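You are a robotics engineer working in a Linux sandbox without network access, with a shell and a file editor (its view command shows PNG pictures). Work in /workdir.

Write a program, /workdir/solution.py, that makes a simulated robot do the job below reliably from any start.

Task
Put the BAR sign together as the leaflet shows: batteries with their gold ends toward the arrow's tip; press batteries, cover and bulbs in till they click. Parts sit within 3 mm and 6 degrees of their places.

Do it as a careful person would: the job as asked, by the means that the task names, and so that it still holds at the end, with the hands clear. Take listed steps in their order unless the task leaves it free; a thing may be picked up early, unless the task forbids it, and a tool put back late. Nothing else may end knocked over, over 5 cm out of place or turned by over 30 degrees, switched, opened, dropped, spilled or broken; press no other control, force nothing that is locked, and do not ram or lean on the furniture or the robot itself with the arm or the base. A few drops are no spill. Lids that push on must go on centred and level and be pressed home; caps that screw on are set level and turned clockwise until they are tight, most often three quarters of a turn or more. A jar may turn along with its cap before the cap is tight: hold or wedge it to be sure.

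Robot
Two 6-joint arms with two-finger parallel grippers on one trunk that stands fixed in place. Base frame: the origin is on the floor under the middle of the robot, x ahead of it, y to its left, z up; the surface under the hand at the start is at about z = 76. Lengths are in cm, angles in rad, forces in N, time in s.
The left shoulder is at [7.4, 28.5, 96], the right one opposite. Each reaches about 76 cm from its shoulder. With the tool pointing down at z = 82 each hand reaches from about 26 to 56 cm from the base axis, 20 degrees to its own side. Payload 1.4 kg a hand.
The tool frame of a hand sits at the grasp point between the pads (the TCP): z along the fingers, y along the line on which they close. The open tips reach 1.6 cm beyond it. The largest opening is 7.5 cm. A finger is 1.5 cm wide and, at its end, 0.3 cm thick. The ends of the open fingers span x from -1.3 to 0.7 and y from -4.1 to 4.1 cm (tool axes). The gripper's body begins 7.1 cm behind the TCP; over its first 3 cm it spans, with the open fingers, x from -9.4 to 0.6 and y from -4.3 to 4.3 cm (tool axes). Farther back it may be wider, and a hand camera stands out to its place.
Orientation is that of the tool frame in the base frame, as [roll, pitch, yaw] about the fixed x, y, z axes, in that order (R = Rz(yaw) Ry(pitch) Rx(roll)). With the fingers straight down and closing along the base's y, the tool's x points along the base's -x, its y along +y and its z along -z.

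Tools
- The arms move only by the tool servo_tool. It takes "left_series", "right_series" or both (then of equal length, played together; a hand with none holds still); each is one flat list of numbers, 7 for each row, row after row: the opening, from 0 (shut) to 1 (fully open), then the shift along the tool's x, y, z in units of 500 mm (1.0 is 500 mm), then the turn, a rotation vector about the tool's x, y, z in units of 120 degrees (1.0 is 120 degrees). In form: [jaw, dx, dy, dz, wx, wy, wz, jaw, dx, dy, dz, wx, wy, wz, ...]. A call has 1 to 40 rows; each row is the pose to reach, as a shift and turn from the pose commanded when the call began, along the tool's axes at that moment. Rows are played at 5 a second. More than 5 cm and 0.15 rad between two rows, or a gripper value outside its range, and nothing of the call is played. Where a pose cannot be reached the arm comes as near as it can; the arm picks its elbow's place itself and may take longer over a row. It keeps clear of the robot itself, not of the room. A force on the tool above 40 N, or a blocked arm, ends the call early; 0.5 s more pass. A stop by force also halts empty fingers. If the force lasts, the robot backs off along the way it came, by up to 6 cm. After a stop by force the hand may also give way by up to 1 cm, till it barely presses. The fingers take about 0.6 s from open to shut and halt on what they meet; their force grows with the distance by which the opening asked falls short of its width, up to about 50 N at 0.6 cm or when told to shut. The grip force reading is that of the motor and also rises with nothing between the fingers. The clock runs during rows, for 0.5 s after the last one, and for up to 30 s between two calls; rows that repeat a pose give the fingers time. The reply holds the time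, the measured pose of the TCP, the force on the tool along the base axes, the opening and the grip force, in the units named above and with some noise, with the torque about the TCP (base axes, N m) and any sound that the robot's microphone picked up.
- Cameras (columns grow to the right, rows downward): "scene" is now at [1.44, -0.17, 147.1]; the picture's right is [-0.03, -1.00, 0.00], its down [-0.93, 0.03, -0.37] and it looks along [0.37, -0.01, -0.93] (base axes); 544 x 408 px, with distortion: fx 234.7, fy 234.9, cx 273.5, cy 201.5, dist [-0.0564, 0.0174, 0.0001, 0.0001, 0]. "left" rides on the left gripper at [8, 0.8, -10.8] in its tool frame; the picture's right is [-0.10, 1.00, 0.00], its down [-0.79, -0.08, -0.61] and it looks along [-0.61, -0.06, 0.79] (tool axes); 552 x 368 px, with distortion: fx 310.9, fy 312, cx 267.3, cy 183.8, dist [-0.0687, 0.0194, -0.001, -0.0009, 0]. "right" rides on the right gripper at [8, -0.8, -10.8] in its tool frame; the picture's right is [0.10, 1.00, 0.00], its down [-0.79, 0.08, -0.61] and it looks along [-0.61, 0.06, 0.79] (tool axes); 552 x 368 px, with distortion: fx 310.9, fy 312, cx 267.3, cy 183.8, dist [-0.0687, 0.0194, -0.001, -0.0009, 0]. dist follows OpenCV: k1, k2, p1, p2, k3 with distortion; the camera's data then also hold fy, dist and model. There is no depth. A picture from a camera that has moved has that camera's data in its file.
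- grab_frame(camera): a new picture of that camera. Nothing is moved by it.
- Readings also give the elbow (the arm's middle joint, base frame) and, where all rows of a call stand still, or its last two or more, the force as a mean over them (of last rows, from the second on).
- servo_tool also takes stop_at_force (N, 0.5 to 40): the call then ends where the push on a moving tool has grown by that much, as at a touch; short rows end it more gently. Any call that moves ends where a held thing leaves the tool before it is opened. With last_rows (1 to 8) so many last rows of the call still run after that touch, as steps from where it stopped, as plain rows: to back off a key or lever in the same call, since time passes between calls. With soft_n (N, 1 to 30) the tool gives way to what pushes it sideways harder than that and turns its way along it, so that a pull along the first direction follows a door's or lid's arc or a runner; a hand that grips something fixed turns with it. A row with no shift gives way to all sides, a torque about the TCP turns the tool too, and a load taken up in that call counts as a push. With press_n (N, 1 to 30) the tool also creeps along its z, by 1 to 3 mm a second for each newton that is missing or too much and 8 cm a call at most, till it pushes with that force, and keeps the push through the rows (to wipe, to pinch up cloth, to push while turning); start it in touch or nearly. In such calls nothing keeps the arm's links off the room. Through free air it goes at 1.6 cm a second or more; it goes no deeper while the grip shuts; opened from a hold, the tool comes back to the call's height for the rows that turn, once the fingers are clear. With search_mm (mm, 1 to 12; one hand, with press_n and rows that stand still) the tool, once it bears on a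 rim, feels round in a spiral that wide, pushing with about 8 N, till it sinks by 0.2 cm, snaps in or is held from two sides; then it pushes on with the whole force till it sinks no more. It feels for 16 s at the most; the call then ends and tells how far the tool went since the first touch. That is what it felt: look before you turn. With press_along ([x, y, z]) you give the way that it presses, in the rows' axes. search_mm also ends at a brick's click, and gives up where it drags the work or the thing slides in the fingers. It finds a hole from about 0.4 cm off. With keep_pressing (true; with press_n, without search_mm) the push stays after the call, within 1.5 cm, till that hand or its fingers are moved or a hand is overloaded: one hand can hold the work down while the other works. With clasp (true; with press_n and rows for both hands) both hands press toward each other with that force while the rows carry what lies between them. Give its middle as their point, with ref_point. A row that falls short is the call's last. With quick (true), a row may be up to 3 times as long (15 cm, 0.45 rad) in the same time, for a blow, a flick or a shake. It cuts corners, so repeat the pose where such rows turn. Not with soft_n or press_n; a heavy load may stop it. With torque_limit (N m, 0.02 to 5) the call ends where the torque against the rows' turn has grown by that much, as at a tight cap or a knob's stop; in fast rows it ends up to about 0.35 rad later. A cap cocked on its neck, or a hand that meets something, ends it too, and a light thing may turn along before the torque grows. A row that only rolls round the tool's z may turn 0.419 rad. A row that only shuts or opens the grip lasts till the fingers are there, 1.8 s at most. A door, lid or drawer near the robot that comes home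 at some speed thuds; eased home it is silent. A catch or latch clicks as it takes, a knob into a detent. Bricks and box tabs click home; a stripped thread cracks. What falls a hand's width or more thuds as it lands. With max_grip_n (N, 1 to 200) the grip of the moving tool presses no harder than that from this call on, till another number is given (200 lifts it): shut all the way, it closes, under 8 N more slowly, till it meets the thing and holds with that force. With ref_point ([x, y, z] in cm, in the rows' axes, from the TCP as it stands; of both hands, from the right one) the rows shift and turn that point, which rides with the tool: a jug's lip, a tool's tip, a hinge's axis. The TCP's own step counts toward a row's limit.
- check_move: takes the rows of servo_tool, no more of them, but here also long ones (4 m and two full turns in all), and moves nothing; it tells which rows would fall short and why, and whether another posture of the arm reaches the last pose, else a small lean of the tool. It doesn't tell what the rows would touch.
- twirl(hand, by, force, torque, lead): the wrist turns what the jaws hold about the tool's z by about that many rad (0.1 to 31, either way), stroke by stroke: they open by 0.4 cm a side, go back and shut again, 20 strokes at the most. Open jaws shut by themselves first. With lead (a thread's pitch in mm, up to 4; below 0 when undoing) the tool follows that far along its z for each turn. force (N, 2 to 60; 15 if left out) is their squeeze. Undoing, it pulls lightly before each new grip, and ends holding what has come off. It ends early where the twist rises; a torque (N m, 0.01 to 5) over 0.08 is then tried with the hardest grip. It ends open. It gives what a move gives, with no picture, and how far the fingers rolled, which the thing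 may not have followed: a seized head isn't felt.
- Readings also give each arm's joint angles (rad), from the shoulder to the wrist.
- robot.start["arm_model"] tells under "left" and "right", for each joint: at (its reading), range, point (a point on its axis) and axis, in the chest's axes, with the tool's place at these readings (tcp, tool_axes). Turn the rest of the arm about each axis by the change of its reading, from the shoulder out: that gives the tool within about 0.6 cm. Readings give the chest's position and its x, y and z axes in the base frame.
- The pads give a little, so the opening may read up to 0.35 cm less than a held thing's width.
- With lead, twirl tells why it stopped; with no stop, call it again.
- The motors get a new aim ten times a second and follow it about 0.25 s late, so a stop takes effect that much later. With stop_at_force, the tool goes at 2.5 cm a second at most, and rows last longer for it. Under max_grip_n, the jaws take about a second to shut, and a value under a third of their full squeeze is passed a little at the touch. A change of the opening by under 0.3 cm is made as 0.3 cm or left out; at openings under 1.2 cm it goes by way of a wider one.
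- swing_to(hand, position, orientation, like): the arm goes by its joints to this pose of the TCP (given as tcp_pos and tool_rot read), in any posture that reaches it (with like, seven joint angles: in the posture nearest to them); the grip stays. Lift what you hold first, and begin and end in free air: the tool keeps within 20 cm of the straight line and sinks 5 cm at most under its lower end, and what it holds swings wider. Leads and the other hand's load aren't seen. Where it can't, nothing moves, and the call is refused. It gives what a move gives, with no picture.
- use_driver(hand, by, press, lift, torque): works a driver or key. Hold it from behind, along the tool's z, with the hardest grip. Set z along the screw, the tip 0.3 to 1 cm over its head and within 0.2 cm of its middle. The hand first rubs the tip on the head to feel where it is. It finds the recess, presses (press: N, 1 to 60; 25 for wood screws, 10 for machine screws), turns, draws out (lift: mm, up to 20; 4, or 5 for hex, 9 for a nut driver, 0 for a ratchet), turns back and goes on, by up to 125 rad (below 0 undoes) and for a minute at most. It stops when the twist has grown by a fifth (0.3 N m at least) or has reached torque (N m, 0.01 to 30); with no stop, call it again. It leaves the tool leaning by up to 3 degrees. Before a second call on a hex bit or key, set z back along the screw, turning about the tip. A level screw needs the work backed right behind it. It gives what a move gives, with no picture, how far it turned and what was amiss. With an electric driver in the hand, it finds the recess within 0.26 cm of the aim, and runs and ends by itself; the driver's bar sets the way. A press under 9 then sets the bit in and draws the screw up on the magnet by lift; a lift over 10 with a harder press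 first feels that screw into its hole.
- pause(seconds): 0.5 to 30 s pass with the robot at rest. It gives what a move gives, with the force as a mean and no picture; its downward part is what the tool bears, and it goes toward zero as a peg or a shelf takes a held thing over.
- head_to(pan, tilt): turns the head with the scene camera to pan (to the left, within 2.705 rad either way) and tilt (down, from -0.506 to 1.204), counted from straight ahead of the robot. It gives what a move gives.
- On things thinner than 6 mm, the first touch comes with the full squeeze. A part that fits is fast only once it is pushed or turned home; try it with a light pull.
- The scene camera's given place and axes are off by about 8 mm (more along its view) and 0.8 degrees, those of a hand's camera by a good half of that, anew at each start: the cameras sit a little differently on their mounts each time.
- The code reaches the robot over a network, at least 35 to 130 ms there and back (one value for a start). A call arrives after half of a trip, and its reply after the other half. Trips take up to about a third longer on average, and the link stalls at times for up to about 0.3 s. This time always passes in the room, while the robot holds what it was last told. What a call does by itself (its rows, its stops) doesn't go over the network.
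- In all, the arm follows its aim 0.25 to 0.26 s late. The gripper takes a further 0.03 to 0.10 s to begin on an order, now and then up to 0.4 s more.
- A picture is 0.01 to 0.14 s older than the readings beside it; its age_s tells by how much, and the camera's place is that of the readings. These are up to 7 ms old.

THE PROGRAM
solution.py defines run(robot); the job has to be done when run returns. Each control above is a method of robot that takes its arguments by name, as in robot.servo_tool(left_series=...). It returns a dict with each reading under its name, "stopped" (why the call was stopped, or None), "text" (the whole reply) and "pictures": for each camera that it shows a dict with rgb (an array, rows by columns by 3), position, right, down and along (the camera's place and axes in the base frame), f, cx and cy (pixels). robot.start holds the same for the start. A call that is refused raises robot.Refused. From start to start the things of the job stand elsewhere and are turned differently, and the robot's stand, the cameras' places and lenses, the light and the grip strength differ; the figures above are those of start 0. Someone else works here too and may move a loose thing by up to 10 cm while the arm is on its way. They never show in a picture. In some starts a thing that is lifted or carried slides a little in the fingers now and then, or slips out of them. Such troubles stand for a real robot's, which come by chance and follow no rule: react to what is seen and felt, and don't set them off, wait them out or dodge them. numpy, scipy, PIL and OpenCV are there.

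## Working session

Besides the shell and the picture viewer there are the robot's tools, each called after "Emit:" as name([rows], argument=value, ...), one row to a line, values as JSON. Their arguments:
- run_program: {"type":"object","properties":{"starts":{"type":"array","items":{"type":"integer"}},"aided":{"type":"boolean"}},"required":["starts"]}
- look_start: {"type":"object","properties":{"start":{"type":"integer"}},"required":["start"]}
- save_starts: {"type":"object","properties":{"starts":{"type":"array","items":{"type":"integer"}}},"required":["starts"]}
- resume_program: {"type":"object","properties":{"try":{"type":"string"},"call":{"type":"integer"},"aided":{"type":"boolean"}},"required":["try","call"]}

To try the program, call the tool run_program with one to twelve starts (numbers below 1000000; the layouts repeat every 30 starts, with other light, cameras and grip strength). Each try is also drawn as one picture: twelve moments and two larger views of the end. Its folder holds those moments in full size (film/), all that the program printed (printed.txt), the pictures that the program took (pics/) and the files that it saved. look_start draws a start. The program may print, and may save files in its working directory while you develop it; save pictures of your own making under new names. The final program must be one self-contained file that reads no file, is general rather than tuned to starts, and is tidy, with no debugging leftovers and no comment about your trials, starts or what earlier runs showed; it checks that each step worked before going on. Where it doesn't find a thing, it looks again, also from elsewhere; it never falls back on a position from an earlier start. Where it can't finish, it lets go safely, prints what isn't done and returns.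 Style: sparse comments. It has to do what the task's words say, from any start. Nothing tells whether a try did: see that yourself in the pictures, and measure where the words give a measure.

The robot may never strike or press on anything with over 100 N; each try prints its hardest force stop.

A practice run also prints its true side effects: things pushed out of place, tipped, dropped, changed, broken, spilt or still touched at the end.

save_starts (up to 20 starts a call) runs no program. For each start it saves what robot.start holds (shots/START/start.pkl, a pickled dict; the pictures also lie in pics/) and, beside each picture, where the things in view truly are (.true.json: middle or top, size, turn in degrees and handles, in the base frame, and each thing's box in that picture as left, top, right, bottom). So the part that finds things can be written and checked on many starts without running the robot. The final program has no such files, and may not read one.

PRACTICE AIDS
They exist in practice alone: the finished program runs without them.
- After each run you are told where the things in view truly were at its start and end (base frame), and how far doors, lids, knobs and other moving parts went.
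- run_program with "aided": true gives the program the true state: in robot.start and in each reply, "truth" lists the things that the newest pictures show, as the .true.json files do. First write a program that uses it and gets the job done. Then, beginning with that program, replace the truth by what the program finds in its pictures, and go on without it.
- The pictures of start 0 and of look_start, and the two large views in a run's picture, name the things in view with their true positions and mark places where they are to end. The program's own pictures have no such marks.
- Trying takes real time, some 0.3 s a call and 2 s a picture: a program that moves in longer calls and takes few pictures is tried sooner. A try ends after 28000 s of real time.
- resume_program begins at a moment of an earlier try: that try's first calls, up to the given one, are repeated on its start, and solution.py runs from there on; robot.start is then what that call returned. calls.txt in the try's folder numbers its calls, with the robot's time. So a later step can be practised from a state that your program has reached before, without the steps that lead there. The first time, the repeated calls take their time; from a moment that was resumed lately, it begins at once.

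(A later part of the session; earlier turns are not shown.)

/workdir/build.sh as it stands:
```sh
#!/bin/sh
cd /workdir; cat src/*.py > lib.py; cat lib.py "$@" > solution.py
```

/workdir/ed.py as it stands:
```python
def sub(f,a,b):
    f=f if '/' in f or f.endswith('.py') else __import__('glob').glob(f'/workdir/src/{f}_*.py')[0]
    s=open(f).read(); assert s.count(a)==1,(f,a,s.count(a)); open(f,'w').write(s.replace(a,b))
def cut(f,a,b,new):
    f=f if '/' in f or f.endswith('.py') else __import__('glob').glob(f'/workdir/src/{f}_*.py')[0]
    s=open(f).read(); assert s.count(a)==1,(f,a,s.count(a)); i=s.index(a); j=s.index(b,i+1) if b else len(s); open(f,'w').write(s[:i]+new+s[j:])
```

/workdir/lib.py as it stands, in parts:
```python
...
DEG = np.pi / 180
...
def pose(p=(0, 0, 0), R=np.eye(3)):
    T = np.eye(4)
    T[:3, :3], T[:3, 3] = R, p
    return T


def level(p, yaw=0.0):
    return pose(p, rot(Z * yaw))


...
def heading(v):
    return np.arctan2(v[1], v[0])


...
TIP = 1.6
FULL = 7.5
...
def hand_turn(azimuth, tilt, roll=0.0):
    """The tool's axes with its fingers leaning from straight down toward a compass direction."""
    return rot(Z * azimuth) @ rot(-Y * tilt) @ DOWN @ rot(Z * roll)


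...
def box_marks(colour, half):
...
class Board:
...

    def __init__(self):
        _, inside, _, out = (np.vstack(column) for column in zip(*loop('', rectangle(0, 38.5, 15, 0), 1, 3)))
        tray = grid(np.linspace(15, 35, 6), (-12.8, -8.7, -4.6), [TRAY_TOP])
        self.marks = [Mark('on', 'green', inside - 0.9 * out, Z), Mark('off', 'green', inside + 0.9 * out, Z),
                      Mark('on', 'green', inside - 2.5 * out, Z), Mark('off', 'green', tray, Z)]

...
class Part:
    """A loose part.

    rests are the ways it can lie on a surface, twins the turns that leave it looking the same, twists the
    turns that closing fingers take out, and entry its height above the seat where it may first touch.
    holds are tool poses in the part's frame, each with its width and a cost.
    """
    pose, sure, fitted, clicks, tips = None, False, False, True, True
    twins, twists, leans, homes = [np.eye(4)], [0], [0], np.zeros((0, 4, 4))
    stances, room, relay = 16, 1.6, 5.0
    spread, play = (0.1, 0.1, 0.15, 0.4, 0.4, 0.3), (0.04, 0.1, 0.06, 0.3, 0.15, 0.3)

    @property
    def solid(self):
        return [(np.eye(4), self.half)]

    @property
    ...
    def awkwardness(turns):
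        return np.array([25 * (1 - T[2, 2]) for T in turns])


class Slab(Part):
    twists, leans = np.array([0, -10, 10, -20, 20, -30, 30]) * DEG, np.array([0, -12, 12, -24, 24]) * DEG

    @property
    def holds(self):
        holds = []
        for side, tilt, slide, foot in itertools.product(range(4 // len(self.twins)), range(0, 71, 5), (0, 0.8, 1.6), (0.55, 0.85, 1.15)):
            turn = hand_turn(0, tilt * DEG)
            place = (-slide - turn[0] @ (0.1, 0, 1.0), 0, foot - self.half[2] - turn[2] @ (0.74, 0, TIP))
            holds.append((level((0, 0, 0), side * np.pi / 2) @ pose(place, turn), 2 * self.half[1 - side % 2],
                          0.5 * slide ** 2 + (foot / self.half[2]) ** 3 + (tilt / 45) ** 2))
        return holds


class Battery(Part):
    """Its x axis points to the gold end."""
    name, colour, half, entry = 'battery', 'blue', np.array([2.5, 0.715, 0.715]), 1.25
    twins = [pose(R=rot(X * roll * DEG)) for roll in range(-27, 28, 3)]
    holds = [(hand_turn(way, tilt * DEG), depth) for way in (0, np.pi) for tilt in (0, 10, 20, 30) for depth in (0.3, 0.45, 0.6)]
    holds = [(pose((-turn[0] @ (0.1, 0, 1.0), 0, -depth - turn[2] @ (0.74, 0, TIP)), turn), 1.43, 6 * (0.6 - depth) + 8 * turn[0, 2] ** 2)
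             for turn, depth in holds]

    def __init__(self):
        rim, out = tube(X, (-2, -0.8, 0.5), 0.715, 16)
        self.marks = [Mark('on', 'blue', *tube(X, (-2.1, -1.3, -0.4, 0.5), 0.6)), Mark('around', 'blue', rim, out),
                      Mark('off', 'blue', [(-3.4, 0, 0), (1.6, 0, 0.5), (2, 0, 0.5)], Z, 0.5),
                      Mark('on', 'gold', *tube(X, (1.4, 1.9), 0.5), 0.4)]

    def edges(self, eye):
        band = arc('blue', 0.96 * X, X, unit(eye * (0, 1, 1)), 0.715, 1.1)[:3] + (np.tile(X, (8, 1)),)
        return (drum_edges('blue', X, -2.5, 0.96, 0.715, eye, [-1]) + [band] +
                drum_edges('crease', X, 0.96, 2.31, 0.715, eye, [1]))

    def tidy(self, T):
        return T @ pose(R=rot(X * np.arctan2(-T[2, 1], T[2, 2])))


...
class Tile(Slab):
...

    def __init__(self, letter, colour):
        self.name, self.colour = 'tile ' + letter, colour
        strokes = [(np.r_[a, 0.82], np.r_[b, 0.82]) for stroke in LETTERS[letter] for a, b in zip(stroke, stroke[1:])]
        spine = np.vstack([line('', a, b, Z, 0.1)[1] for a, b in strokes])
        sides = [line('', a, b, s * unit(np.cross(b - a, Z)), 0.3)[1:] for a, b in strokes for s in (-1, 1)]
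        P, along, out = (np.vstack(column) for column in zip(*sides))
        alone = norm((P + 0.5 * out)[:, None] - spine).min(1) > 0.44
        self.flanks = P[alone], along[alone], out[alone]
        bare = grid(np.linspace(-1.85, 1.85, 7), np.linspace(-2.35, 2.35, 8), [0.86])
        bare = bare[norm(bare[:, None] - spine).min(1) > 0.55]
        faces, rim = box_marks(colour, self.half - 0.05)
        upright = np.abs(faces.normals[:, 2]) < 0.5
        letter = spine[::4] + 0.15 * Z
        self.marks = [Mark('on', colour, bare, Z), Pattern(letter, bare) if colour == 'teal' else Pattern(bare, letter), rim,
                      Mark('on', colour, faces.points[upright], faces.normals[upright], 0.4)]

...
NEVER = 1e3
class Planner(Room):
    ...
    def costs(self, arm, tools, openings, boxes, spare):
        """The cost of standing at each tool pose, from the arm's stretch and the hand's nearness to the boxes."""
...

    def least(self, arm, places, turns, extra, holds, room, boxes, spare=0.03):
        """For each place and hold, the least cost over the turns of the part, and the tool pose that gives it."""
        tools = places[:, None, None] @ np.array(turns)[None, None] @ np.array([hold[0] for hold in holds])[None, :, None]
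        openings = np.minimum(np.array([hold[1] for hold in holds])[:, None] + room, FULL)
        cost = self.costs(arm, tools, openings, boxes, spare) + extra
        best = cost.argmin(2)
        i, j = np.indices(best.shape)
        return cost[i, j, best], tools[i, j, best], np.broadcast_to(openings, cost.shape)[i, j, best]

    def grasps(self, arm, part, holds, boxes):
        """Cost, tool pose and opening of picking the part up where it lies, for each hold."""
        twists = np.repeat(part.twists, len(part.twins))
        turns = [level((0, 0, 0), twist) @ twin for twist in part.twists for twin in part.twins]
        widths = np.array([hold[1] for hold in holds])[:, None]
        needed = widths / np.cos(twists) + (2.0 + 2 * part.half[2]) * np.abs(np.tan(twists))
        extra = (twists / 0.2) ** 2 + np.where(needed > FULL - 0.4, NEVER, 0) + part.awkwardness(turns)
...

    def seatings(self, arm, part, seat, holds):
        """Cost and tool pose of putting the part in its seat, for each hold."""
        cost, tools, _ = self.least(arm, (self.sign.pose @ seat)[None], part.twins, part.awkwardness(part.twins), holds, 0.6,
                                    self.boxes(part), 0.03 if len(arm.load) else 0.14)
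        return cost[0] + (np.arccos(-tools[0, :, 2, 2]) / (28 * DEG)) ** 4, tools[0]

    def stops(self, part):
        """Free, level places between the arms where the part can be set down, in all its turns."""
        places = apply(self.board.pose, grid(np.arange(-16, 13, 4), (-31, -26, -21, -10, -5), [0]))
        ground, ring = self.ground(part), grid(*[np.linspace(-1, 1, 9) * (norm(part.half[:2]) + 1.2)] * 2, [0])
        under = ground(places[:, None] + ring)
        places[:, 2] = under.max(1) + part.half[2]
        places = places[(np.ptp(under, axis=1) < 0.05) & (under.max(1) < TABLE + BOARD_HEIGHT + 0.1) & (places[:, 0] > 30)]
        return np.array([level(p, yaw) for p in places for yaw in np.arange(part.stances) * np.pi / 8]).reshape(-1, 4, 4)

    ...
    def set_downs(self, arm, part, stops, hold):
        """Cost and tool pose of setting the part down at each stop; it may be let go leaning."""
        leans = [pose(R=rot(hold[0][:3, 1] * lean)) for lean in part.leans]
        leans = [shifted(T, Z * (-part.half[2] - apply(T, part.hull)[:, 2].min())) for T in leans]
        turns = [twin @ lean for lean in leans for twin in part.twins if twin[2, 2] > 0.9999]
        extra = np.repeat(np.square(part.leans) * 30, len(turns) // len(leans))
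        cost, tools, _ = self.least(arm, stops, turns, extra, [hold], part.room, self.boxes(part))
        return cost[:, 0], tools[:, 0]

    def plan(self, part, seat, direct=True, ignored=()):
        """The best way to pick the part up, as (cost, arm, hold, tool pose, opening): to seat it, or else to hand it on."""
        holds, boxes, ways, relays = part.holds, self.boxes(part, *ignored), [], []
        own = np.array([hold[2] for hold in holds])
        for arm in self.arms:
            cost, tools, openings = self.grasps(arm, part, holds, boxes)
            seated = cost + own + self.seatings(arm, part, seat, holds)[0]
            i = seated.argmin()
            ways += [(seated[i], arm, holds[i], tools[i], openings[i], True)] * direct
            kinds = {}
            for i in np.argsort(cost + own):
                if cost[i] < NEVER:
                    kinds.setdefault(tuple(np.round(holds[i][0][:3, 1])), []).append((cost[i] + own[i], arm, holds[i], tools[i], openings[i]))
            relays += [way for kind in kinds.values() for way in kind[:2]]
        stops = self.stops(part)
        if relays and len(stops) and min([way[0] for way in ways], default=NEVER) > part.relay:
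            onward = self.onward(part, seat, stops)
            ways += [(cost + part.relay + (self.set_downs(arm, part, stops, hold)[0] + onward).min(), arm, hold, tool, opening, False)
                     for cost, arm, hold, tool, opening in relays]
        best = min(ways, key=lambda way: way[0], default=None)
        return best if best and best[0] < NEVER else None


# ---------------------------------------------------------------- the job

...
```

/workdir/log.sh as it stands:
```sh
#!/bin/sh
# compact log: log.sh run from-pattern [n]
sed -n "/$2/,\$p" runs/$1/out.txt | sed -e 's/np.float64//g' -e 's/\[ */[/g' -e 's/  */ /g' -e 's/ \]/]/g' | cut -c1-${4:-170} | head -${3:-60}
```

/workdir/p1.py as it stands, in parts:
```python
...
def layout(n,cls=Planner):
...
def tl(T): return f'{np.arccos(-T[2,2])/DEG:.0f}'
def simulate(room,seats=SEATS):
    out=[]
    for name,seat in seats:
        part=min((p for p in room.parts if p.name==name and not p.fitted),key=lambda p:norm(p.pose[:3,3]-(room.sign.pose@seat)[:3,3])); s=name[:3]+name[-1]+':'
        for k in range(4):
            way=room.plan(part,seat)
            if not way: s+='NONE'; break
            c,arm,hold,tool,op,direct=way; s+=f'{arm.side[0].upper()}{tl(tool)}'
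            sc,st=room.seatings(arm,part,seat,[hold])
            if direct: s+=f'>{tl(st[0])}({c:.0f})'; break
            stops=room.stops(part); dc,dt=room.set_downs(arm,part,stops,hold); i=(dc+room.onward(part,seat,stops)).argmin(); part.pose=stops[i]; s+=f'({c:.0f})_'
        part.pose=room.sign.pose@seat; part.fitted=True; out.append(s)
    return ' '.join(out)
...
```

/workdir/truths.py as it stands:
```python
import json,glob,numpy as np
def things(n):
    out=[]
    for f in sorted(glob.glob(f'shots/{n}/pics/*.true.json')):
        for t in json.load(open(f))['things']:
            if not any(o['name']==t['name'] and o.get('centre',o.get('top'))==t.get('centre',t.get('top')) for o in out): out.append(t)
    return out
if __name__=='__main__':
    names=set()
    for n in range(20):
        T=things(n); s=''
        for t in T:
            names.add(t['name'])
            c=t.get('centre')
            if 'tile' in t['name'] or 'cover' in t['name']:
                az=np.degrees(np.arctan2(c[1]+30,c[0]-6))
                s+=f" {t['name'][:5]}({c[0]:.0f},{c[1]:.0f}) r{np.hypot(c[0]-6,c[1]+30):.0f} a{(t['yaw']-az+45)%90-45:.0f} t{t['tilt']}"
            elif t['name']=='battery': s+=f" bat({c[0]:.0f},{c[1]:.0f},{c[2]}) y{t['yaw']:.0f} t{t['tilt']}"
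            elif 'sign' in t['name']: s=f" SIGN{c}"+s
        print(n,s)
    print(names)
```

Emit:
run_program(starts=[8,4,11], aided=true)

```text
start 8: the program ran to its end; ended at 108 s after 69 calls; force stops 0; side effects: none; picture: runs/021_start8/film.png
truly, at the start (base frame, cm): cream letter tile middle [71.5, -25.9, 78.2], turned 61.0 degrees; yellow letter tile middle [62.3, -30.5, 78.2], turned -82.0 degrees; teal letter tile middle [65.2, -49.8, 78.0], turned 27.0 degrees; yellow globe bulb middle [48.9, -26.5, 79.9], turned -90.0 degrees; yellow globe bulb middle [54.7, -26.5, 79.9], turned -90.0 degrees; white globe bulb middle [48.9, -38.5, 79.9], turned -90.0 degrees; white globe bulb middle [54.7, -38.5, 79.9], turned -90.0 degrees; yellow globe bulb middle [54.7, -32.5, 79.9], turned -90.0 degrees; yellow globe bulb middle [54.7, -44.5, 79.9], turned -90.0 degrees; white globe bulb middle [48.9, -44.5, 79.9], turned -90.0 degrees; yellow globe bulb middle [48.9, -32.5, 79.9], turned -90.0 degrees; battery middle [43.4, 12.4, 77.3], turned -154.0 degrees; battery middle [39.7, 21.7, 76.7], turned 122.0 degrees; battery cover middle [76.4, -44.4, 78.0], turned 85.0 degrees; blunt pencil middle [47.5, -70.1, 76.4], turned -91.0 degrees; blunt pencil middle [49.7, -70.1, 76.4], turned -90.0 degrees
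truly, at the end (base frame, cm): cream letter tile middle [69.2, -26.1, 78.2], turned 60.0 degrees; yellow letter tile middle [62.3, -30.5, 78.2], turned -82.0 degrees; teal letter tile middle [65.2, -49.8, 78.0], turned 27.0 degrees; yellow globe bulb middle [48.9, -26.5, 79.9], turned -90.0 degrees; yellow globe bulb middle [54.7, -26.5, 79.9], turned -90.0 degrees; white globe bulb middle [48.9, -38.5, 79.9], turned -90.0 degrees; white globe bulb middle [54.7, -38.5, 79.9], turned -90.0 degrees; yellow globe bulb middle [54.7, -32.5, 79.9], turned -90.0 degrees; yellow globe bulb middle [54.7, -44.5, 79.9], turned -90.0 degrees; white globe bulb middle [48.9, -44.5, 79.9], turned -90.0 degrees; yellow globe bulb middle [48.9, -32.5, 79.9], turned -90.0 degrees; battery middle [43.4, 12.5, 77.3], turned -154.0 degrees; battery middle [39.7, 21.7, 76.7], turned 122.0 degrees; battery cover middle [76.9, -44.5, 77.9], turned 84.0 degrees; teal t-shirt middle [34.1, 63.9, 79.1], its own corners (two of the hem, then the upper outer ends) [[30.9, 62.8, 76.9], [33.5, 62.1, 76.1], [39.9, 55.3, 76.1], [31.4, 73.9, 76.2]], the middle of its top edge [38.5, 65.6, 76.2], 21% lying open; blunt pencil middle [47.5, -70.1, 76.4], turned -91.0 degrees
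truly, parts that move: coin tube rack slides from 0 (shut) to 40 (open) mm: -0 at the start, -0 to -0 on the way, -0 at the end; coin sorter crank turns from 0 (shut) to 360 (open) degrees: -0 at the start, -0 to -0 on the way, -0 at the end

start 4: the program ran to its end; ended at 106 s after 67 calls; force stops 0; side effects: none; picture: runs/021_start4/film.png
truly, at the start (base frame, cm): cream letter tile middle [57.1, -20.1, 78.2], turned -66.0 degrees; yellow letter tile middle [58.2, -30.6, 78.2], turned 88.0 degrees; teal letter tile middle [57.5, -43.5, 78.2], turned 173.0 degrees; yellow globe bulb middle [43.9, -21.5, 79.9], turned -90.0 degrees; yellow globe bulb middle [49.7, -21.5, 79.9], turned -90.0 degrees; white globe bulb middle [43.9, -33.5, 79.9], turned -90.0 degrees; white globe bulb middle [49.7, -33.5, 79.9], turned -90.0 degrees; yellow globe bulb middle [49.7, -27.5, 79.9], turned -90.0 degrees; yellow globe bulb middle [49.7, -39.5, 79.9], turned -90.0 degrees; white globe bulb middle [43.9, -39.5, 79.9], turned -90.0 degrees; yellow globe bulb middle [43.9, -27.5, 79.9], turned -90.0 degrees; battery middle [42.2, 10.6, 77.9], turned -99.0 degrees; battery middle [40.7, 29.3, 77.9], turned -168.0 degrees; battery cover middle [71.0, -39.7, 78.2], turned 59.0 degrees; blunt pencil middle [42.5, -65.1, 76.4], turned -91.0 degrees; arrow sign middle [56.0, 14.9, 78.8], turned -90.0 degrees
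truly, at the end (base frame, cm): cream letter tile middle [57.1, -20.1, 78.2], turned -66.0 degrees; yellow letter tile middle [58.2, -30.6, 78.2], turned 88.0 degrees; teal letter tile middle [57.5, -43.5, 78.2], turned 173.0 degrees; yellow globe bulb middle [43.9, -21.5, 79.9], turned -90.0 degrees; yellow globe bulb middle [49.7, -21.5, 79.9], turned -90.0 degrees; white globe bulb middle [43.9, -33.5, 79.9], turned -90.0 degrees; white globe bulb middle [49.7, -33.5, 79.9], turned -90.0 degrees; yellow globe bulb middle [49.7, -27.5, 79.9], turned -90.0 degrees; yellow globe bulb middle [49.7, -39.5, 79.9], turned -90.0 degrees; white globe bulb middle [43.9, -39.5, 79.9], turned -90.0 degrees; yellow globe bulb middle [43.9, -27.5, 79.9], turned -90.0 degrees; battery middle [42.2, 10.6, 77.9], turned -99.0 degrees; battery middle [40.7, 29.3, 77.9], turned -168.0 degrees; battery cover middle [67.2, -37.6, 80.1], turned 58.0 degrees; coin sorter crank middle [80.0, -35.6, 83.3], turned to -0.0 degrees (shut 0.0, open 360.0); coin tube rack middle [74.5, -25.0, 80.4], slid to -0.0 (shut 0.0, open 4.0)
truly, parts that move: coin tube rack slides from 0 (shut) to 40 (open) mm: -0 at the start, -0 to -0 on the way, -0 at the end; coin sorter crank turns from 0 (shut) to 360 (open) degrees: -0 at the start, -0 to -0 on the way, -0 at the end
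EXC  1638, in main
    job.locate(part)
    ~~~~~~~~~~^^^^^^
  File "solution.py", line 1313, in locate
    raise Trouble(f'the {part.name} is not in sight')
<run_path>.Trouble: the cover is not in sight

start 11: the program ran to its end; ended at 92 s after 55 calls; force stops 0; side effects: none; picture: runs/021_start11/film.png
truly, at the start (base frame, cm): cream letter tile middle [60.6, -32.2, 78.2], turned -66.0 degrees; yellow letter tile middle [70.8, -17.4, 78.2], turned -7.0 degrees; teal letter tile middle [62.6, -40.3, 77.9], turned -20.0 degrees; yellow globe bulb middle [48.9, -16.5, 79.9], turned -90.0 degrees; yellow globe bulb middle [54.7, -16.5, 79.9], turned -90.0 degrees; white globe bulb middle [48.9, -28.5, 79.9], turned -90.0 degrees; white globe bulb middle [54.7, -28.5, 79.9], turned -90.0 degrees; yellow globe bulb middle [54.7, -22.5, 79.9], turned -90.0 degrees; yellow globe bulb middle [54.7, -34.5, 79.9], turned -90.0 degrees; white globe bulb middle [48.9, -34.5, 79.9], turned -90.0 degrees; yellow globe bulb middle [48.9, -22.5, 79.9], turned -90.0 degrees; battery middle [41.8, 23.4, 76.7], turned -139.0 degrees; battery middle [40.6, 28.1, 76.7], turned 50.0 degrees; battery cover middle [69.9, -26.8, 78.2], turned -17.0 degrees; blunt pencil middle [47.5, -60.1, 76.4], turned -91.0 degrees; blunt pencil middle [49.7, -60.1, 76.4], turned -90.0 degrees
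truly, at the end (base frame, cm): cream letter tile middle [60.6, -32.2, 78.2], turned -66.0 degrees; yellow letter tile middle [67.7, -17.0, 79.4], turned 158.0 degrees; teal letter tile middle [62.6, -40.3, 77.9], turned -20.0 degrees; yellow globe bulb middle [48.9, -16.5, 79.9], turned -90.0 degrees; yellow globe bulb middle [54.7, -16.5, 79.9], turned -90.0 degrees; white globe bulb middle [48.9, -28.5, 79.9], turned -90.0 degrees; white globe bulb middle [54.7, -28.5, 79.9], turned -90.0 degrees; yellow globe bulb middle [54.7, -22.5, 79.9], turned -90.0 degrees; yellow globe bulb middle [54.7, -34.5, 79.9], turned -90.0 degrees; white globe bulb middle [48.9, -34.5, 79.9], turned -90.0 degrees; yellow globe bulb middle [48.9, -22.5, 79.9], turned -90.0 degrees; battery middle [41.8, 23.4, 76.7], turned -139.0 degrees; battery middle [40.6, 28.1, 76.7], turned 50.0 degrees; battery cover middle [69.9, -26.8, 78.2], turned -17.0 degrees; green project board middle [60.5, -0.5, 77.5], turned -90.0 degrees; coin tube rack middle [79.5, -20.0, 80.4], slid to -0.0 (shut 0.0, open 4.0)
truly, parts that move: coin tube rack slides from 0 (shut) to 40 (open) mm: -0 at the start, -0 to -0 on the way, -0 at the end; coin sorter crank turns from 0 (shut) to 360 (open) degrees: -0 at the start, -0 to -0 on the way, -0 at the end
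EXC 1638, in main
    job.locate(part)
    ~~~~~~~~~~^^^^^^
  File "solution.py", line 1313, in locate
    raise Trouble(f'the {part.name} is not in sight')
<run_path>.Trouble: the tile A is not in sight
```

```bash
cd /workdir && for s in 8 4 11; do echo == $s; ./log.sh 021_start$s 'calibrated' 34 150 | grep -v '^ File\|^ ~\|^ job\|^ try\|^ raise'; done
```

```text
== 8
16 calibrated right 6
18 spot cover 62/0.76 [76.17 -44.53 78.09] y-94 t19 T[76.4, -44.4, 78.0] y85 t18
20 spot tile B 129/0.93 [70.89 -25.83 78.13] y62 t1 T[71.5, -25.9, 78.2] y61 t0
22 spot tile A 104/1.00 [61.68 -30.87 78.08] y-82 t1 T[62.3, -30.5, 78.2] y-82 t0
24 spot tile R 125/0.98 [64.77 -50.03 78.01] y28 t18 T[65.2, -49.8, 78.0] y27 t19
DRAG cover 90 tilt 45 [76.17 -44.53 78.09] y-94 t19 T[76.4, -44.4, 78.0] y85 t18
 25 servo r 15 [72.83 -44.08 84.59] F [0.2 0.1 0.] w 0.0 
 26 servo r 4 [74.79 -44.41 81.58] F [-3.1 0.6 -0.1] w 0.0 
 28 servo r 4 [74.53 -44.58 81.29] F [-11.8 3.8 4.8] w 0.0 
 29 servo r 7 [72.83 -44.33 81.24] F [4.6 -1.1 3.4] w 0.0 
T[76.2, -44.4, 78.2] y85 t0
 31 servo r 5 [70.7 -43.81 79.25] F [5.5 -1.2 1.1] w 0.0 
T[76.7, -44.4, 77.9] y85 t17
 33 servo r 4 [69.8 -43.51 83.22] F [3.9 -0.4 0.] w 0.0 
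35 spot cover 72/0.88 [76.35 -44.28 77.89] y86 t16 T[76.7, -44.4, 77.9] y85 t17
DRAG cover 0 tilt 55 [76.35 -44.28 77.89] y86 t16 T[76.7, -44.4, 77.9] y85 t17
 36 servo r 6 [73.11 -43.54 84.54] F [-0.6 -0.1 1.7] w 0.0 
 37 servo r 4 [75.09 -44.12 81.59] F [-8.1 2.1 0.6] w 0.0 
 39 servo r 4 [75.17 -43.75 81.39] F [5.3 -0.8 2.7] w 0.0 
 40 servo r 6 [73.46 -43.22 81.41] F [5.3 -1.9 3.9] w 0.0 
T[76.4, -44.4, 78.2] y85 t0
 42 servo r 5 [72.44 -42.84 81.66] F [12.7 -2.3 1.8] w 0.0 
T[76.9, -44.5, 77.9] y84 t16
 44 servo r 5 [71.4 -42.52 85.44] F [6.4 -1. -1.2] w 0.0 
46 spot cover 65/0.79 [76.63 -44.68 77.94] y-95 t15 T[76.9, -44.5, 77.9] y84 t16
DRAG tile B 90 tilt 30 [70.89 -25.83 78.13] y62 t1 T[71.5, -25.9, 78.2] y61 t0
 47 servo r 15 [67.97 -26.11 84.23] F [2.3 -0.5 0.3] w 0.0 
 48 servo r 4 [69.99 -25.97 81.4] F [-1.5 0.3 1.3] w 0.0 
 50 servo r 4 [69.86 -26.35 81.06] F [-6.5 1.3 4.1] w 0.0 
 51 servo r 7 [68.48 -26.43 81.1] F [5.4 -0.3 2.2] w 0.0 
T[71.2, -25.9, 78.2] y61 t0
 53 servo r 5 [67.09 -26.51 80.88] F [1.3 0.1 2.8] w 0.0 
T[70.5, -26.0, 79.4] y62 t23
 55 servo r 4 [66.1 -26.55 84.99] F [3. -0.7 -0.3] w 0.0 
== 4
17 calibrated right 6
19 spot cover 74/0.90 [72.36 -41.21 78.34] y59 t16 T[71.0, -39.7, 78.2] y59 t16
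21 spot tile B 135/0.98 [58.14 -21.63 78.38] y-66 t0 T[57.1, -20.1, 78.2] y-66 t0
23 spot tile A 104/1.00 [59.19 -31.85 78.55] y89 t1 T[58.2, -30.6, 78.2] y88 t0
25 spot tile R 126/0.99 [58.7 -45.06 78.44] y173 t1 T[57.5, -43.5, 78.2] y173 t0
DRAG cover 90 tilt 35 [72.36 -41.21 78.34] y59 t16 T[71.0, -39.7, 78.2] y59 t16
 26 servo r 26 [67.7 -38.58 83.33] F [-0.5 -0.5 3.4] w 0.0 
 27 servo r 4 [69.89 -38.97 80.62] F [-0.2 -1.1 0.1] w 0.0 
 29 servo r 4 [69.73 -39.25 80.33] F [-1.7 1.6 3.8] w 0.0 
 30 servo r 7 [68.08 -39.21 79.93] F [5.3 -1.4 2.2] w 0.0 
T[70.4, -39.7, 78.2] y54 t0
 32 servo r 5 [67.03 -39.06 79.76] F [10.3 -1.7 1.5] w 0.0 
T[70.2, -39.7, 78.5] y54 t5
 34 servo r 4 [66.11 -38.94 83.52] F [1.6 -0.2 -0.2] w 0.0 
36 spot cover 82/1.00 [71.64 -41.34 78.54] y-126 t0 T[70.3, -39.7, 78.2] y54 t0
DRAG cover 0 tilt 45 [71.64 -41.34 78.54] y-126 t0 T[70.3, -39.7, 78.2] y54 t0
 37 servo r 5 [66.63 -39.02 83.04] F [10.9 -1.9 0.] w 0.0 
 38 servo r 4 [68.7 -39.15 80.31] F [-4.3 1.3 1.6] w 0.0 
 40 servo r 7 [68.59 -39.24 80.1] F [1.9 0.4 4.] w 0.0 
 41 servo r 7 [66.86 -39.05 79.81] F [-2.8 0.6 3.6] w 0.0 
T[70.1, -39.6, 78.7] y54 t8
 43 servo r 5 [64.11 -38.25 77.8] F [2.3 0.1 1.2] w 0.0 
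T[67.2, -37.7, 80.2] y58 t89
 45 servo r 3 [63.15 -38.01 81.73] F [2. -0.5 -0.4] w 0.0 
47 spot cover nofit T[67.2, -37.6, 80.1] y58 t90
49 spot cover nofit T[67.2, -37.6, 80.1] y58 t90
53 spot cover nofit T[67.2, -37.6, 80.1] y58 t90
55 spot cover nofit T[67.2, -37.6, 80.1] y58 t90
57 spot cover nofit T[67.2, -37.6, 80.1] y58 t90
59 spot cover nofit T[67.2, -37.6, 80.1] y58 t90
61 spot cover nofit T[67.2, -37.6, 80.1] y58 t90
63 spot cover nofit T[67.2, -37.6, 80.1] y58 t90
65 spot cover nofit T[67.2, -37.6, 80.1] y58 t90
67 spot cover nofit T[67.2, -37.6, 80.1] y58 t90
== 11
16 calibrated right 6
18 spot cover 78/0.95 [70.62 -25.47 78.21] y-17 t1 T[69.9, -26.8, 78.2] y-17 t0
20 spot tile B 119/0.92 [61.18 -30.92 78.14] y-66 t0 T[60.6, -32.2, 78.2] y-66 t0
22 spot tile A 99/0.95 [71.36 -15.96 78.07] y-7 t1 T[70.8, -17.4, 78.2] y-7 t0
24 spot tile R 119/0.94 [63.11 -38.92 77.85] y-20 t17 T[62.6, -40.3, 77.9] y-20 t17
DRAG tile A 90 tilt 30 [71.36 -15.96 78.07] y-7 t1 T[70.8, -17.4, 78.2] y-7 t0
 25 servo r 17 [67.11 -18.37 83.73] F [-1.9 -0.2 0.7] w 0.0 
 26 servo r 4 [69.43 -17.97 81.02] F [-5.9 -0.7 0.7] w 0.0 
 28 servo r 4 [69.47 -18.25 80.89] F [5.1 0.5 3.] w 0.0 
 29 servo r 6 [67.62 -18.57 80.6] F [3.8 1.5 3.5] w 0.0 
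T[70.4, -17.4, 78.7] y-7 t15
 31 servo r 5 [65.4 -18.82 79.] F [5.1 0.5 0.6] w 0.0 
T[67.7, -17.0, 79.4] y173 t91
 33 servo r 4 [64.28 -19.15 82.8] F [6.4 0.7 -1.2] w 0.0 
35 spot tile A nofit T[67.7, -17.0, 79.4] y158 t90
37 spot tile A nofit T[67.7, -17.0, 79.4] y158 t90
41 spot tile A nofit T[67.7, -17.0, 79.4] y158 t90
43 spot tile A nofit T[67.7, -17.0, 79.4] y158 t90
45 spot tile A nofit T[67.7, -17.0, 79.4] y158 t90
47 spot tile A nofit T[67.7, -17.0, 79.4] y158 t90
49 spot tile A nofit T[67.7, -17.0, 79.4] y158 t90
51 spot tile A nofit T[67.7, -17.0, 79.4] y158 t90
53 spot tile A nofit T[67.7, -17.0, 79.4] y158 t90
55 spot tile A nofit T[67.7, -17.0, 79.4] y158 t90
Traceback (most recent call last):
<run_path>.Trouble: the tile A is not in sight
```

```bash
cd /workdir
python3 - <<'E'
from ed import *
cut('d',"class Slab(Part):","class Battery(Part):",'''class Slab(Part):
    leans = np.array([0, -12, 12, -24, 24]) * DEG

    def __init__(self):
        self.holds = self.pinches([0], range(0, 71, 5))
        self.skewed = self.pinches([-30, -20, -15, -10, -5, 5, 10, 15, 20, 30], range(20, 71, 5))

    def pinches(self, twists, tilts):
        """Holds from each side, with the fingertips short of the middle by slide and above the bottom by foot."""
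        holds = []
        for side, twist, tilt, foot in itertools.product(range(4 // len(self.twins)), twists, tilts, (0.55, 0.85, 1.15)):
            length, width, height = self.half[[side % 2, 1 - side % 2, 2]]
            turn, skew = hand_turn(0, tilt * DEG), abs(np.tan(twist * DEG))
            for slide in np.unique(np.minimum([0, 0.8, 1.6, length] if not twist else [0, length], length - 0.6 - width * skew)):
                ahead = max(0.75, 1.5 - tilt / 45)
                behind = min(0.5 + (2 * height - foot) * np.tan(tilt * DEG), length - slide - width * skew)
                span = 2 * width / np.cos(twist * DEG) + skew * (ahead + behind)
                place = (-turn[0] @ (0.1, 0, 1.0), np.tan(twist * DEG) * (behind - ahead) / 2, foot - height - turn[2] @ (0.74, 0, TIP))
                cost = 0.5 * slide ** 2 + (foot / height) ** 3 + (tilt / 45) ** 2 + (twist / 11) ** 2 + 8 * np.exp((span - FULL) / 0.3)
                if span < FULL - 0.45:
                    holds.append((level((0, 0, 0), side * np.pi / 2) @ level(-slide * X, twist * DEG) @ pose(place, turn), span, cost))
        return holds


''')
sub('d',"""    def __init__(self):
        self.marks = box_marks('black', self.half)""","""    def __init__(self):
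        super().__init__()
        self.marks = box_marks('black', self.half)""")
sub('d',"""    def __init__(self, letter, colour):
""","""    def __init__(self, letter, colour):
        super().__init__()
""")
sub('d',"""    twins, twists, leans, homes = [np.eye(4)], [0], [0], np.zeros((0, 4, 4))""","""    twins, skewed, leans, homes = [np.eye(4)], [], [0], np.zeros((0, 4, 4))""")
sub('d',"""    rests are the ways it can lie on a surface, twins the turns that leave it looking the same, twists the
    turns that closing fingers take out, and entry its height above the seat where it may first touch.
    holds are tool poses in the part's frame, each with its width and a cost.
""","""    rests are the ways it can lie on a surface, twins the turns that leave it looking the same, and entry
    its height above the seat where it may first touch. holds are tool poses in the part's frame, each with
    the width that it spans and a cost; skewed ones are good enough only for fetching it.
""")
cut('g',"    def least(self","    def seatings(",'''    def least(self, arm, places, turns, extra, holds, room, boxes, spare=0.03):
        """For each place and hold, the least cost over the turns of the part, and the tool pose that gives it."""
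        tools = places[:, None, None] @ np.array(turns)[None, None] @ np.array([hold[0] for hold in holds])[None, :, None]
        openings = np.minimum(np.round(np.array([[hold[1] + room] for hold in holds]) * 4) / 4, FULL)
        cost = self.costs(arm, tools, openings, boxes, spare) + extra
        best = cost.argmin(2)
        i, j = np.indices(best.shape)
        return cost[i, j, best], tools[i, j, best]

    def grasps(self, arm, part, holds, boxes):
        """Cost and tool pose of picking the part up where it lies, for each hold."""
        cost, tools = self.least(arm, part.pose[None], part.twins, part.awkwardness(part.twins), holds, part.room, boxes)
        return cost[0], tools[0]

''')
sub('g',"""        cost, tools, _ = self.least(arm, (self.sign.pose @ seat)[None], part.twins, part.awkwardness(part.twins), holds, 0.6,
                                    self.boxes(part), 0.03 if len(arm.load) else 0.14)""","""        cost, tools = self.least(arm, (self.sign.pose @ seat)[None], part.twins, part.awkwardness(part.twins), holds, 0.6,
                                 self.boxes(part), 0.03 if len(arm.load) else 0.14)""")
sub('g',"cost, tools, _ = self.least(arm, stops","cost, tools = self.least(arm, stops")
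sub('g',"(places[:, 0] > 30)","(places[:, 0] > 32)")
cut('g',"    def plan(self",None,'''    def plan(self, part, seat, direct=True, ignored=()):
        """The best way to pick the part up, as (cost, arm, hold, tool pose, whether it is seated next or only handed on)."""
        holds, boxes, ways, relays = part.holds + part.skewed, self.boxes(part, *ignored), [], []
        for arm in self.arms:
            cost, tools = self.grasps(arm, part, holds, boxes)
            cost += [hold[2] for hold in holds]
            seated = cost[:len(part.holds)] + self.seatings(arm, part, seat, part.holds)[0]
            i = seated.argmin()
            ways += [(seated[i], arm, holds[i], tools[i], True)] * direct
            sides = {}
            for i in np.argsort(cost):
                if cost[i] < NEVER:
                    sides.setdefault(tuple(np.round(holds[i][0][:3, 1] / 1.5)), []).append((cost[i], arm, holds[i], tools[i]))
            relays += [way for side in sides.values() for way in side[:2]]
        stops = self.stops(part)
        if relays and len(stops) and min([way[0] for way in ways], default=NEVER) > part.relay:
            onward = self.onward(part, seat, stops)
            ways += [(cost + part.relay + (self.set_downs(arm, part, stops, hold)[0] + onward).min(), arm, hold, tool, False)
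                     for cost, arm, hold, tool in relays]
        best = min(ways, key=lambda way: way[0], default=None)
        return best if best and best[0] < NEVER else None


''')
sub('/workdir/p1.py',"c,arm,hold,tool,op,direct=way; s+=f'{arm.side[0].upper()}{tl(tool)}'","c,arm,hold,tool,direct=way; tw=(heading(hold[0][:3,1])/DEG+45)%90-45; s+=f'{arm.side[0].upper()}{tl(tool)}'+(f'w{tw:.0f}' if abs(tw)>1 and part.skewed else '')")
E
./build.sh; cat > t17.py <<'E'
from p1 import *
for n in map(int,sys.argv[1:]):
    room=layout(n); s=f'{n:2d}'; a=room.arms[1]
    for k,p in enumerate(room.parts[2:6]):
        holds=p.holds+p.skewed; s+=' | '+p.name[-1]
        for ign in (room.parts[:2+k],room.parts[:6],room.parts):
            c,T=room.grasps(a,p,holds,room.boxes(p,*ign)); c+=[h[2] for h in holds]; i=c.argmin(); tw=(heading(holds[i][0][:3,1])/DEG+45)%90-45
            s+=f' {c[i]:.0f}t{tl(T[i])}w{tw:.0f}' if c[i]<NEVER else ' NONE'
            if c[i]<8: break
    print(s,flush=True)
E
time (python3 t17.py 0 1 2 3 4 5 6 7 8 9 > o1.txt & python3 t17.py 10 11 12 13 14 15 16 17 18 19 > o2.txt; wait); cat o1.txt o2.txt
```

```text
 0 | r 2t40w5 | B 1t15w0 | A 1t15w-0 | R 1t30w0
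 1 | r NONE 8t54w0 8t54w0 | B 2t30w0 | A 7t50w-15 | R 1t30w-0
 2 | r 3t45w0 | B 1t15w0 | A 1t35w-0 | R 1t25w0
 3 | r 3t56w0 | B 1t30w-0 | A 10t35w5 10t35w5 3t45w-0 | R 11t45w20 11t45w20 3t45w0
 4 | r 7t46w5 | B 1t20w0 | A 1t20w-0 | R 1t20w-0
 5 | r 6t52w0 | B NONE 17t50w30 3t45w-0 | A 1t30w-0 | R 1t30w0
 6 | r 4t44w0 | B 1t15w0 | A 1t30w0 | R 1t15w0
 7 | r NONE NONE 4t45w0 | B 10t45w-20 10t45w-20 3t45w-0 | A 2t50w-0 | R 1t25w5
 8 | r 10t52w0 10t52w0 10t52w0 | B 3t50w5 | A 1t30w0 | R 5t47w-5
 9 | r 6t50w-5 | B 1t30w0 | A 9t35w-5 9t35w-5 2t45w0 | R 1t30w0
10 | r 10t35w5 10t35w5 3t45w0 | B 1t25w0 | A 2t45w-5 | R 1t30w-0
11 | r 8t35w5 8t35w5 2t45w0 | B 1t25w0 | A 7t50w-15 | R 1t34w0
12 | r 4t50w0 | B 1t30w-5 | A 5t50w5 | R 1t35w0
13 | r 2t30w0 | B 1t25w-0 | A 2t35w0 | R 1t4w-0
14 | r NONE NONE 4t45w0 | B 1t25w-0 | A 1t25w-0 | R 2t36w0
15 | r 5t50w0 | B 1t35w5 | A 4t50w-0 | R 1t30w0
16 | r 6t51w-5 | B 1t30w0 | A 2t50w5 | R 1t30w0
17 | r 2t30w0 | B 1t15w0 | A 2t30w0 | R 1t20w0
18 | r NONE NONE NONE | B 1t30w0 | A 8t35w-0 8t35w-0 2t45w-0 | R 1t30w-0
19 | r 11t45w0 5t50w0 | B 1t30w-0 | A 4t50w-5 | R 1t25w0
real	0m14.057s
user	0m26.409s
sys	0m0.324s
```

```bash
cd /workdir && ./log.sh 019_start0 'ADVANCE battery' 400 130 | grep -B1 'snap\|pressed' | grep 'obs\|snap' | cut -c1-90 | head -12; ./log.sh 019_start2 'ADVANCE battery' 400 130 | grep -B1 'snap\|pressed' | grep 'obs\|snap' | cut -c1-90 | head -8; ./log.sh 019_start0 'ADVANCE tile B' 46 100 | grep 'obs\|ADV'; grep -h -B3 'Trying' runs/019_start[02]/out.txt | sed -e 's/np.float64//g' -e 's/  */ /g' | cut -c1-120
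```

```text
47 obs [-0.01 -0.02 0.55] [0.1 0.2 -0.3] sign 126/0.93 held 20/0.95 d[-0.02 -0. 0.01] [-0.
 49 servo l 5 [57.23 28.83 80.96] F [-2.4 0. 13.8] w 1.29 snap
67 obs [0.03 -0.13 0.64] [-0.7 0.3 -0.2] sign 129/0.97 held 19/0.90 d[0.04 -0. -0.04] [0. 
 69 servo l 5 [54.16 28.61 81.05] F [2.2 1.1 14.1] w 1.29 snap
108 obs [-0.01 0.04 0.82] [-0.3 -0.7 0.4] sign 97/1.00 held 51/0.96 d[0.02 0.02 -0.02] [-0
 110 servo l 5 [56.08 28.33 80.76] F [3.7 -0.2 14.4] w 5.82 snap
267 obs [0.12 0.14 0.61] [0.1 1.2 0.2] sign 98/0.88 held 36/0.88 d[0. 0. -0.01] [0.2 1.5 -
 269 servo l 6 [60.63 15.44 82.21] F [-0.7 0.8 14.5] w 2.35 snap
291 obs [-0.02 0.14 0.61] [-0.6 1.1 0.4] sign 220/0.85 held 36/0.88 d[0.02 0.01 -0.02] [-0
 293 servo r 7 [55.54 4.26 81.75] F [-3.5 -1.2 15.4] w 2.35 snap
326 obs [0.14 1.02 -0.74] [1.4 -0.7 0.5] sign 193/0.88 held 24/0.83 d[-0.72 -0.09 1.22] [-
 328 servo l 5 [50.67 15.19 82.27] F [-2.5 0.1 13.3] w 2.38 snap
49 obs [0.01 0.02 0.62] [-0.1 -0.1 0.2] sign 115/0.90 held 21/1.00 d[0.02 0. -0.01] [0. -0
 51 servo l 5 [57.35 28.49 80.69] F [2.3 0.6 13.5] w 1.29 snap
69 obs [0.16 0.11 0.75] [-0.3 -0.2 0.5] sign 136/1.00 held 18/0.82 d[0.09 0.02 -0.09] [-0.
 71 servo l 5 [54.06 28.51 80.84] F [0.7 -0.7 13.] w 1.29 snap
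110 obs [-0.03 -0.12 0.69] [1.2 -2.1 0.7] sign 182/0.93 held 49/0.86 d[0.05 0.03 0.01] [-0
 112 servo l 5 [55.7 28.64 81.33] F [7.3 0.8 15.7] w 6.6 snap
271 obs [0.04 0.22 0.52] [0. 0.3 -0.3] sign 94/0.77 held 38/0.95 d[-0.04 -0. 0.01] [0. 0.6
 273 servo l 6 [60.62 15.95 81.32] F [-6. 0.9 14.1] w 2.37 snap
115 ADVANCE tile B [-5.8 0.] t 209 real 259
132 ADVANCE tile B [-5.8 0.] t 243 real 292
141 obs [-0.22 -0.07 3.29] [0.2 0.4 -0.1] sign 255/0.97 held 108/0.94 d[0.01 0. -0.01] [-0.1 0. -0.]
143 obs [-0.09 -0.03 1.03] [0. -0. 0.3] sign 226/0.96 held 109/0.95 d[-0.01 0. 0.01] [-0.1 -0.1 -0.]
145 obs [0.02 -0.03 0.04] [0.1 0.3 -0.] sign 223/0.93 held 107/0.93 d[0.02 -0. -0.02] [-0. 0. 0.] w4
149 ADVANCE tile A [-0.41 0.] t 272 real 320
163 ADVANCE tile A [-0.41 0.] t 300 real 349
166 ADVANCE tile A [-0.41 0.] t 316 real 360
178 obs [0.05 0.12 3.4] [-0.3 0.2 -0.1] sign 228/0.90 held 79/0.99 d[-0.02 -0.01 0.03] [0.1 0. 0.1] 
180 obs [-0.08 -0.08 1.05] [-0.2 0.1 0.3] sign 219/0.94 held 80/1.00 d[0. -0. -0.] [0.1 0.1 0.] w4.2
182 obs [-0.02 -0. 0.45] [0. -0.1 -0.] sign 213/0.87 held 68/1.00 d[0. -0. 0.] [-0. -0. 0.1] w4.28 T
184 obs [0.03 -0.02 0.73] [-0.2 0. 0.] sign 229/0.89 held 80/1.00 d[-0. 0. -0.] [0. -0.1 -0.1] w4.28
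186 obs [0.01 0.05 0.49] [0.1 -0.2 -0.3] sign 231/0.94 held 67/0.99 d[0. 0. -0.] [-0.1 -0.1 0.] w4.2
188 obs [0.04 -0.12 0.63] [-0.1 0.4 0.2] sign 234/0.85 held 78/0.97 d[-0.03 -0. 0.03] [0.1 0. 0.] w4
190 obs [-0.02 0. 0.29] [0.5 -0.3 -0.1] sign 233/0.91 held 67/0.84 d[0.02 0. -0.02] [-0.3 0. 0.1] w4
192 obs [0.1 -0.05 0.76] [-0.5 -0.1 0.2] sign 226/0.87 held 80/1.00 d[0. -0. -0.] [0.3 -0.2 -0.1] w4
194 obs [-0.04 -0.14 0.55] [0.2 -0.3 0.1] sign 224/0.88 held 78/0.97 d[0.11 0.01 -0.13] [-0.2 -0.2 -
196 obs [-0.04 -0.05 0.73] [0.4 0.8 -0.3] sign 224/0.87 held 80/1.00 d[-0.1 -0.01 0.12] [0.1 0.4 0.2
198 obs [0.02 0.02 -0.01] [-0. 0.3 0.2] sign 225/0.91 held 64/0.89 d[-0.02 -0. 0.03] [-0.1 0.1 0.1] 
202 ADVANCE tile R [4.99 0.] t 357 real 423
163 ADVANCE tile A [-0.41 0. ] t 300 real 349
163 plan tile A ((4.0), 'left', 'tilt', '20', 'open', (6.0))
166 spot tile A nofit T[31.0, 4.8, 77.0] y162 t0
Trying again: the tile A is not where it was.
--
366 obs [0.05 0.06 0.95] [-1.5 -1.3 0.2] sign 55/0.81 held 46/0.92 d[-0.02 0. 0.03] [ 0.2 -1.9 -0.4] w2.35 T[61.9, 5.5, 
368 obs [-0.08 0.31 1.03] [ 0.2 0.1 -0.1] sign 54/0.84 held 49/0.98 d[ 0.01 0. -0.03] [-0. 0.8 0. ] w2.35 T[62.1, 5.6, 8
370 obs [-0.03 0.31 1.03] [0.7 0.3 0.1] sign 54/0.90 held 46/0.92 d[-0. -0.01 0.01] [-0.2 1. 0.4] w2.35 T[62.2, 5.6, 82.
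Trying again: the sign is not where it was.
--
418 spot yellow bulb 56/0.97 [ 44.46 -23.19 80.81] y-93 t0 T[43.9, -21.5, 79.9] y-90 t0
423 held 40/0.82 d[ 0.05 -0.04 -0.15] [ 0.4 -0.5 -0.8] w2.35 at [-0. -0.04 0.45]
425 obs [-0.05 -0.04 4.27] [-0. 0.1 0.2] sign 66/0.90 held 45/0.90 d[ 0.05 0.01 -0.1 ] [ 0.1 -0.1 -0.1] w2.35 T[60.8, 23
Trying again: the sign is not where it was.
--
378 held 34/0.71 d[-0.07 -0.04 -0.17] [ 3. -1.2 -4.7] w2.28 at [-0.42 -0.04 0.29]
380 obs [-0.43 -0.05 4.26] [-1.2 -1. 1.1] sign 65/0.86 held 41/0.91 d[ 0.07 0.05 -0.12] [ 0.3 -0.9 -1.4] w2.28 T[60.7, 2
382 obs [0.06 0.05 1.43] [-0.3 2.1 0.1] sign 53/0.80 held 41/0.91 d[0. 0. 0.01] [ 0.3 2.7 -0.4] w2.28 T[60.7, 23.4, 82.7
Trying again: the sign is not where it was.
--
392 plan yellow bulb ((1.9), 'left', 'tilt', '26', 'open', (4.1))
394 spot yellow bulb 66/0.94 [34.78 7.99 78.86] y17 t1 T[34.2, 10.1, 78.0] y-3 t0
398 held 47/0.94 d[ 0.15 0.02 -0.47] [ 0.5 -4.3 -0.9] w2.37 at [0.01 0.02 0.19]
Trying again: a pose is out of reach.
```

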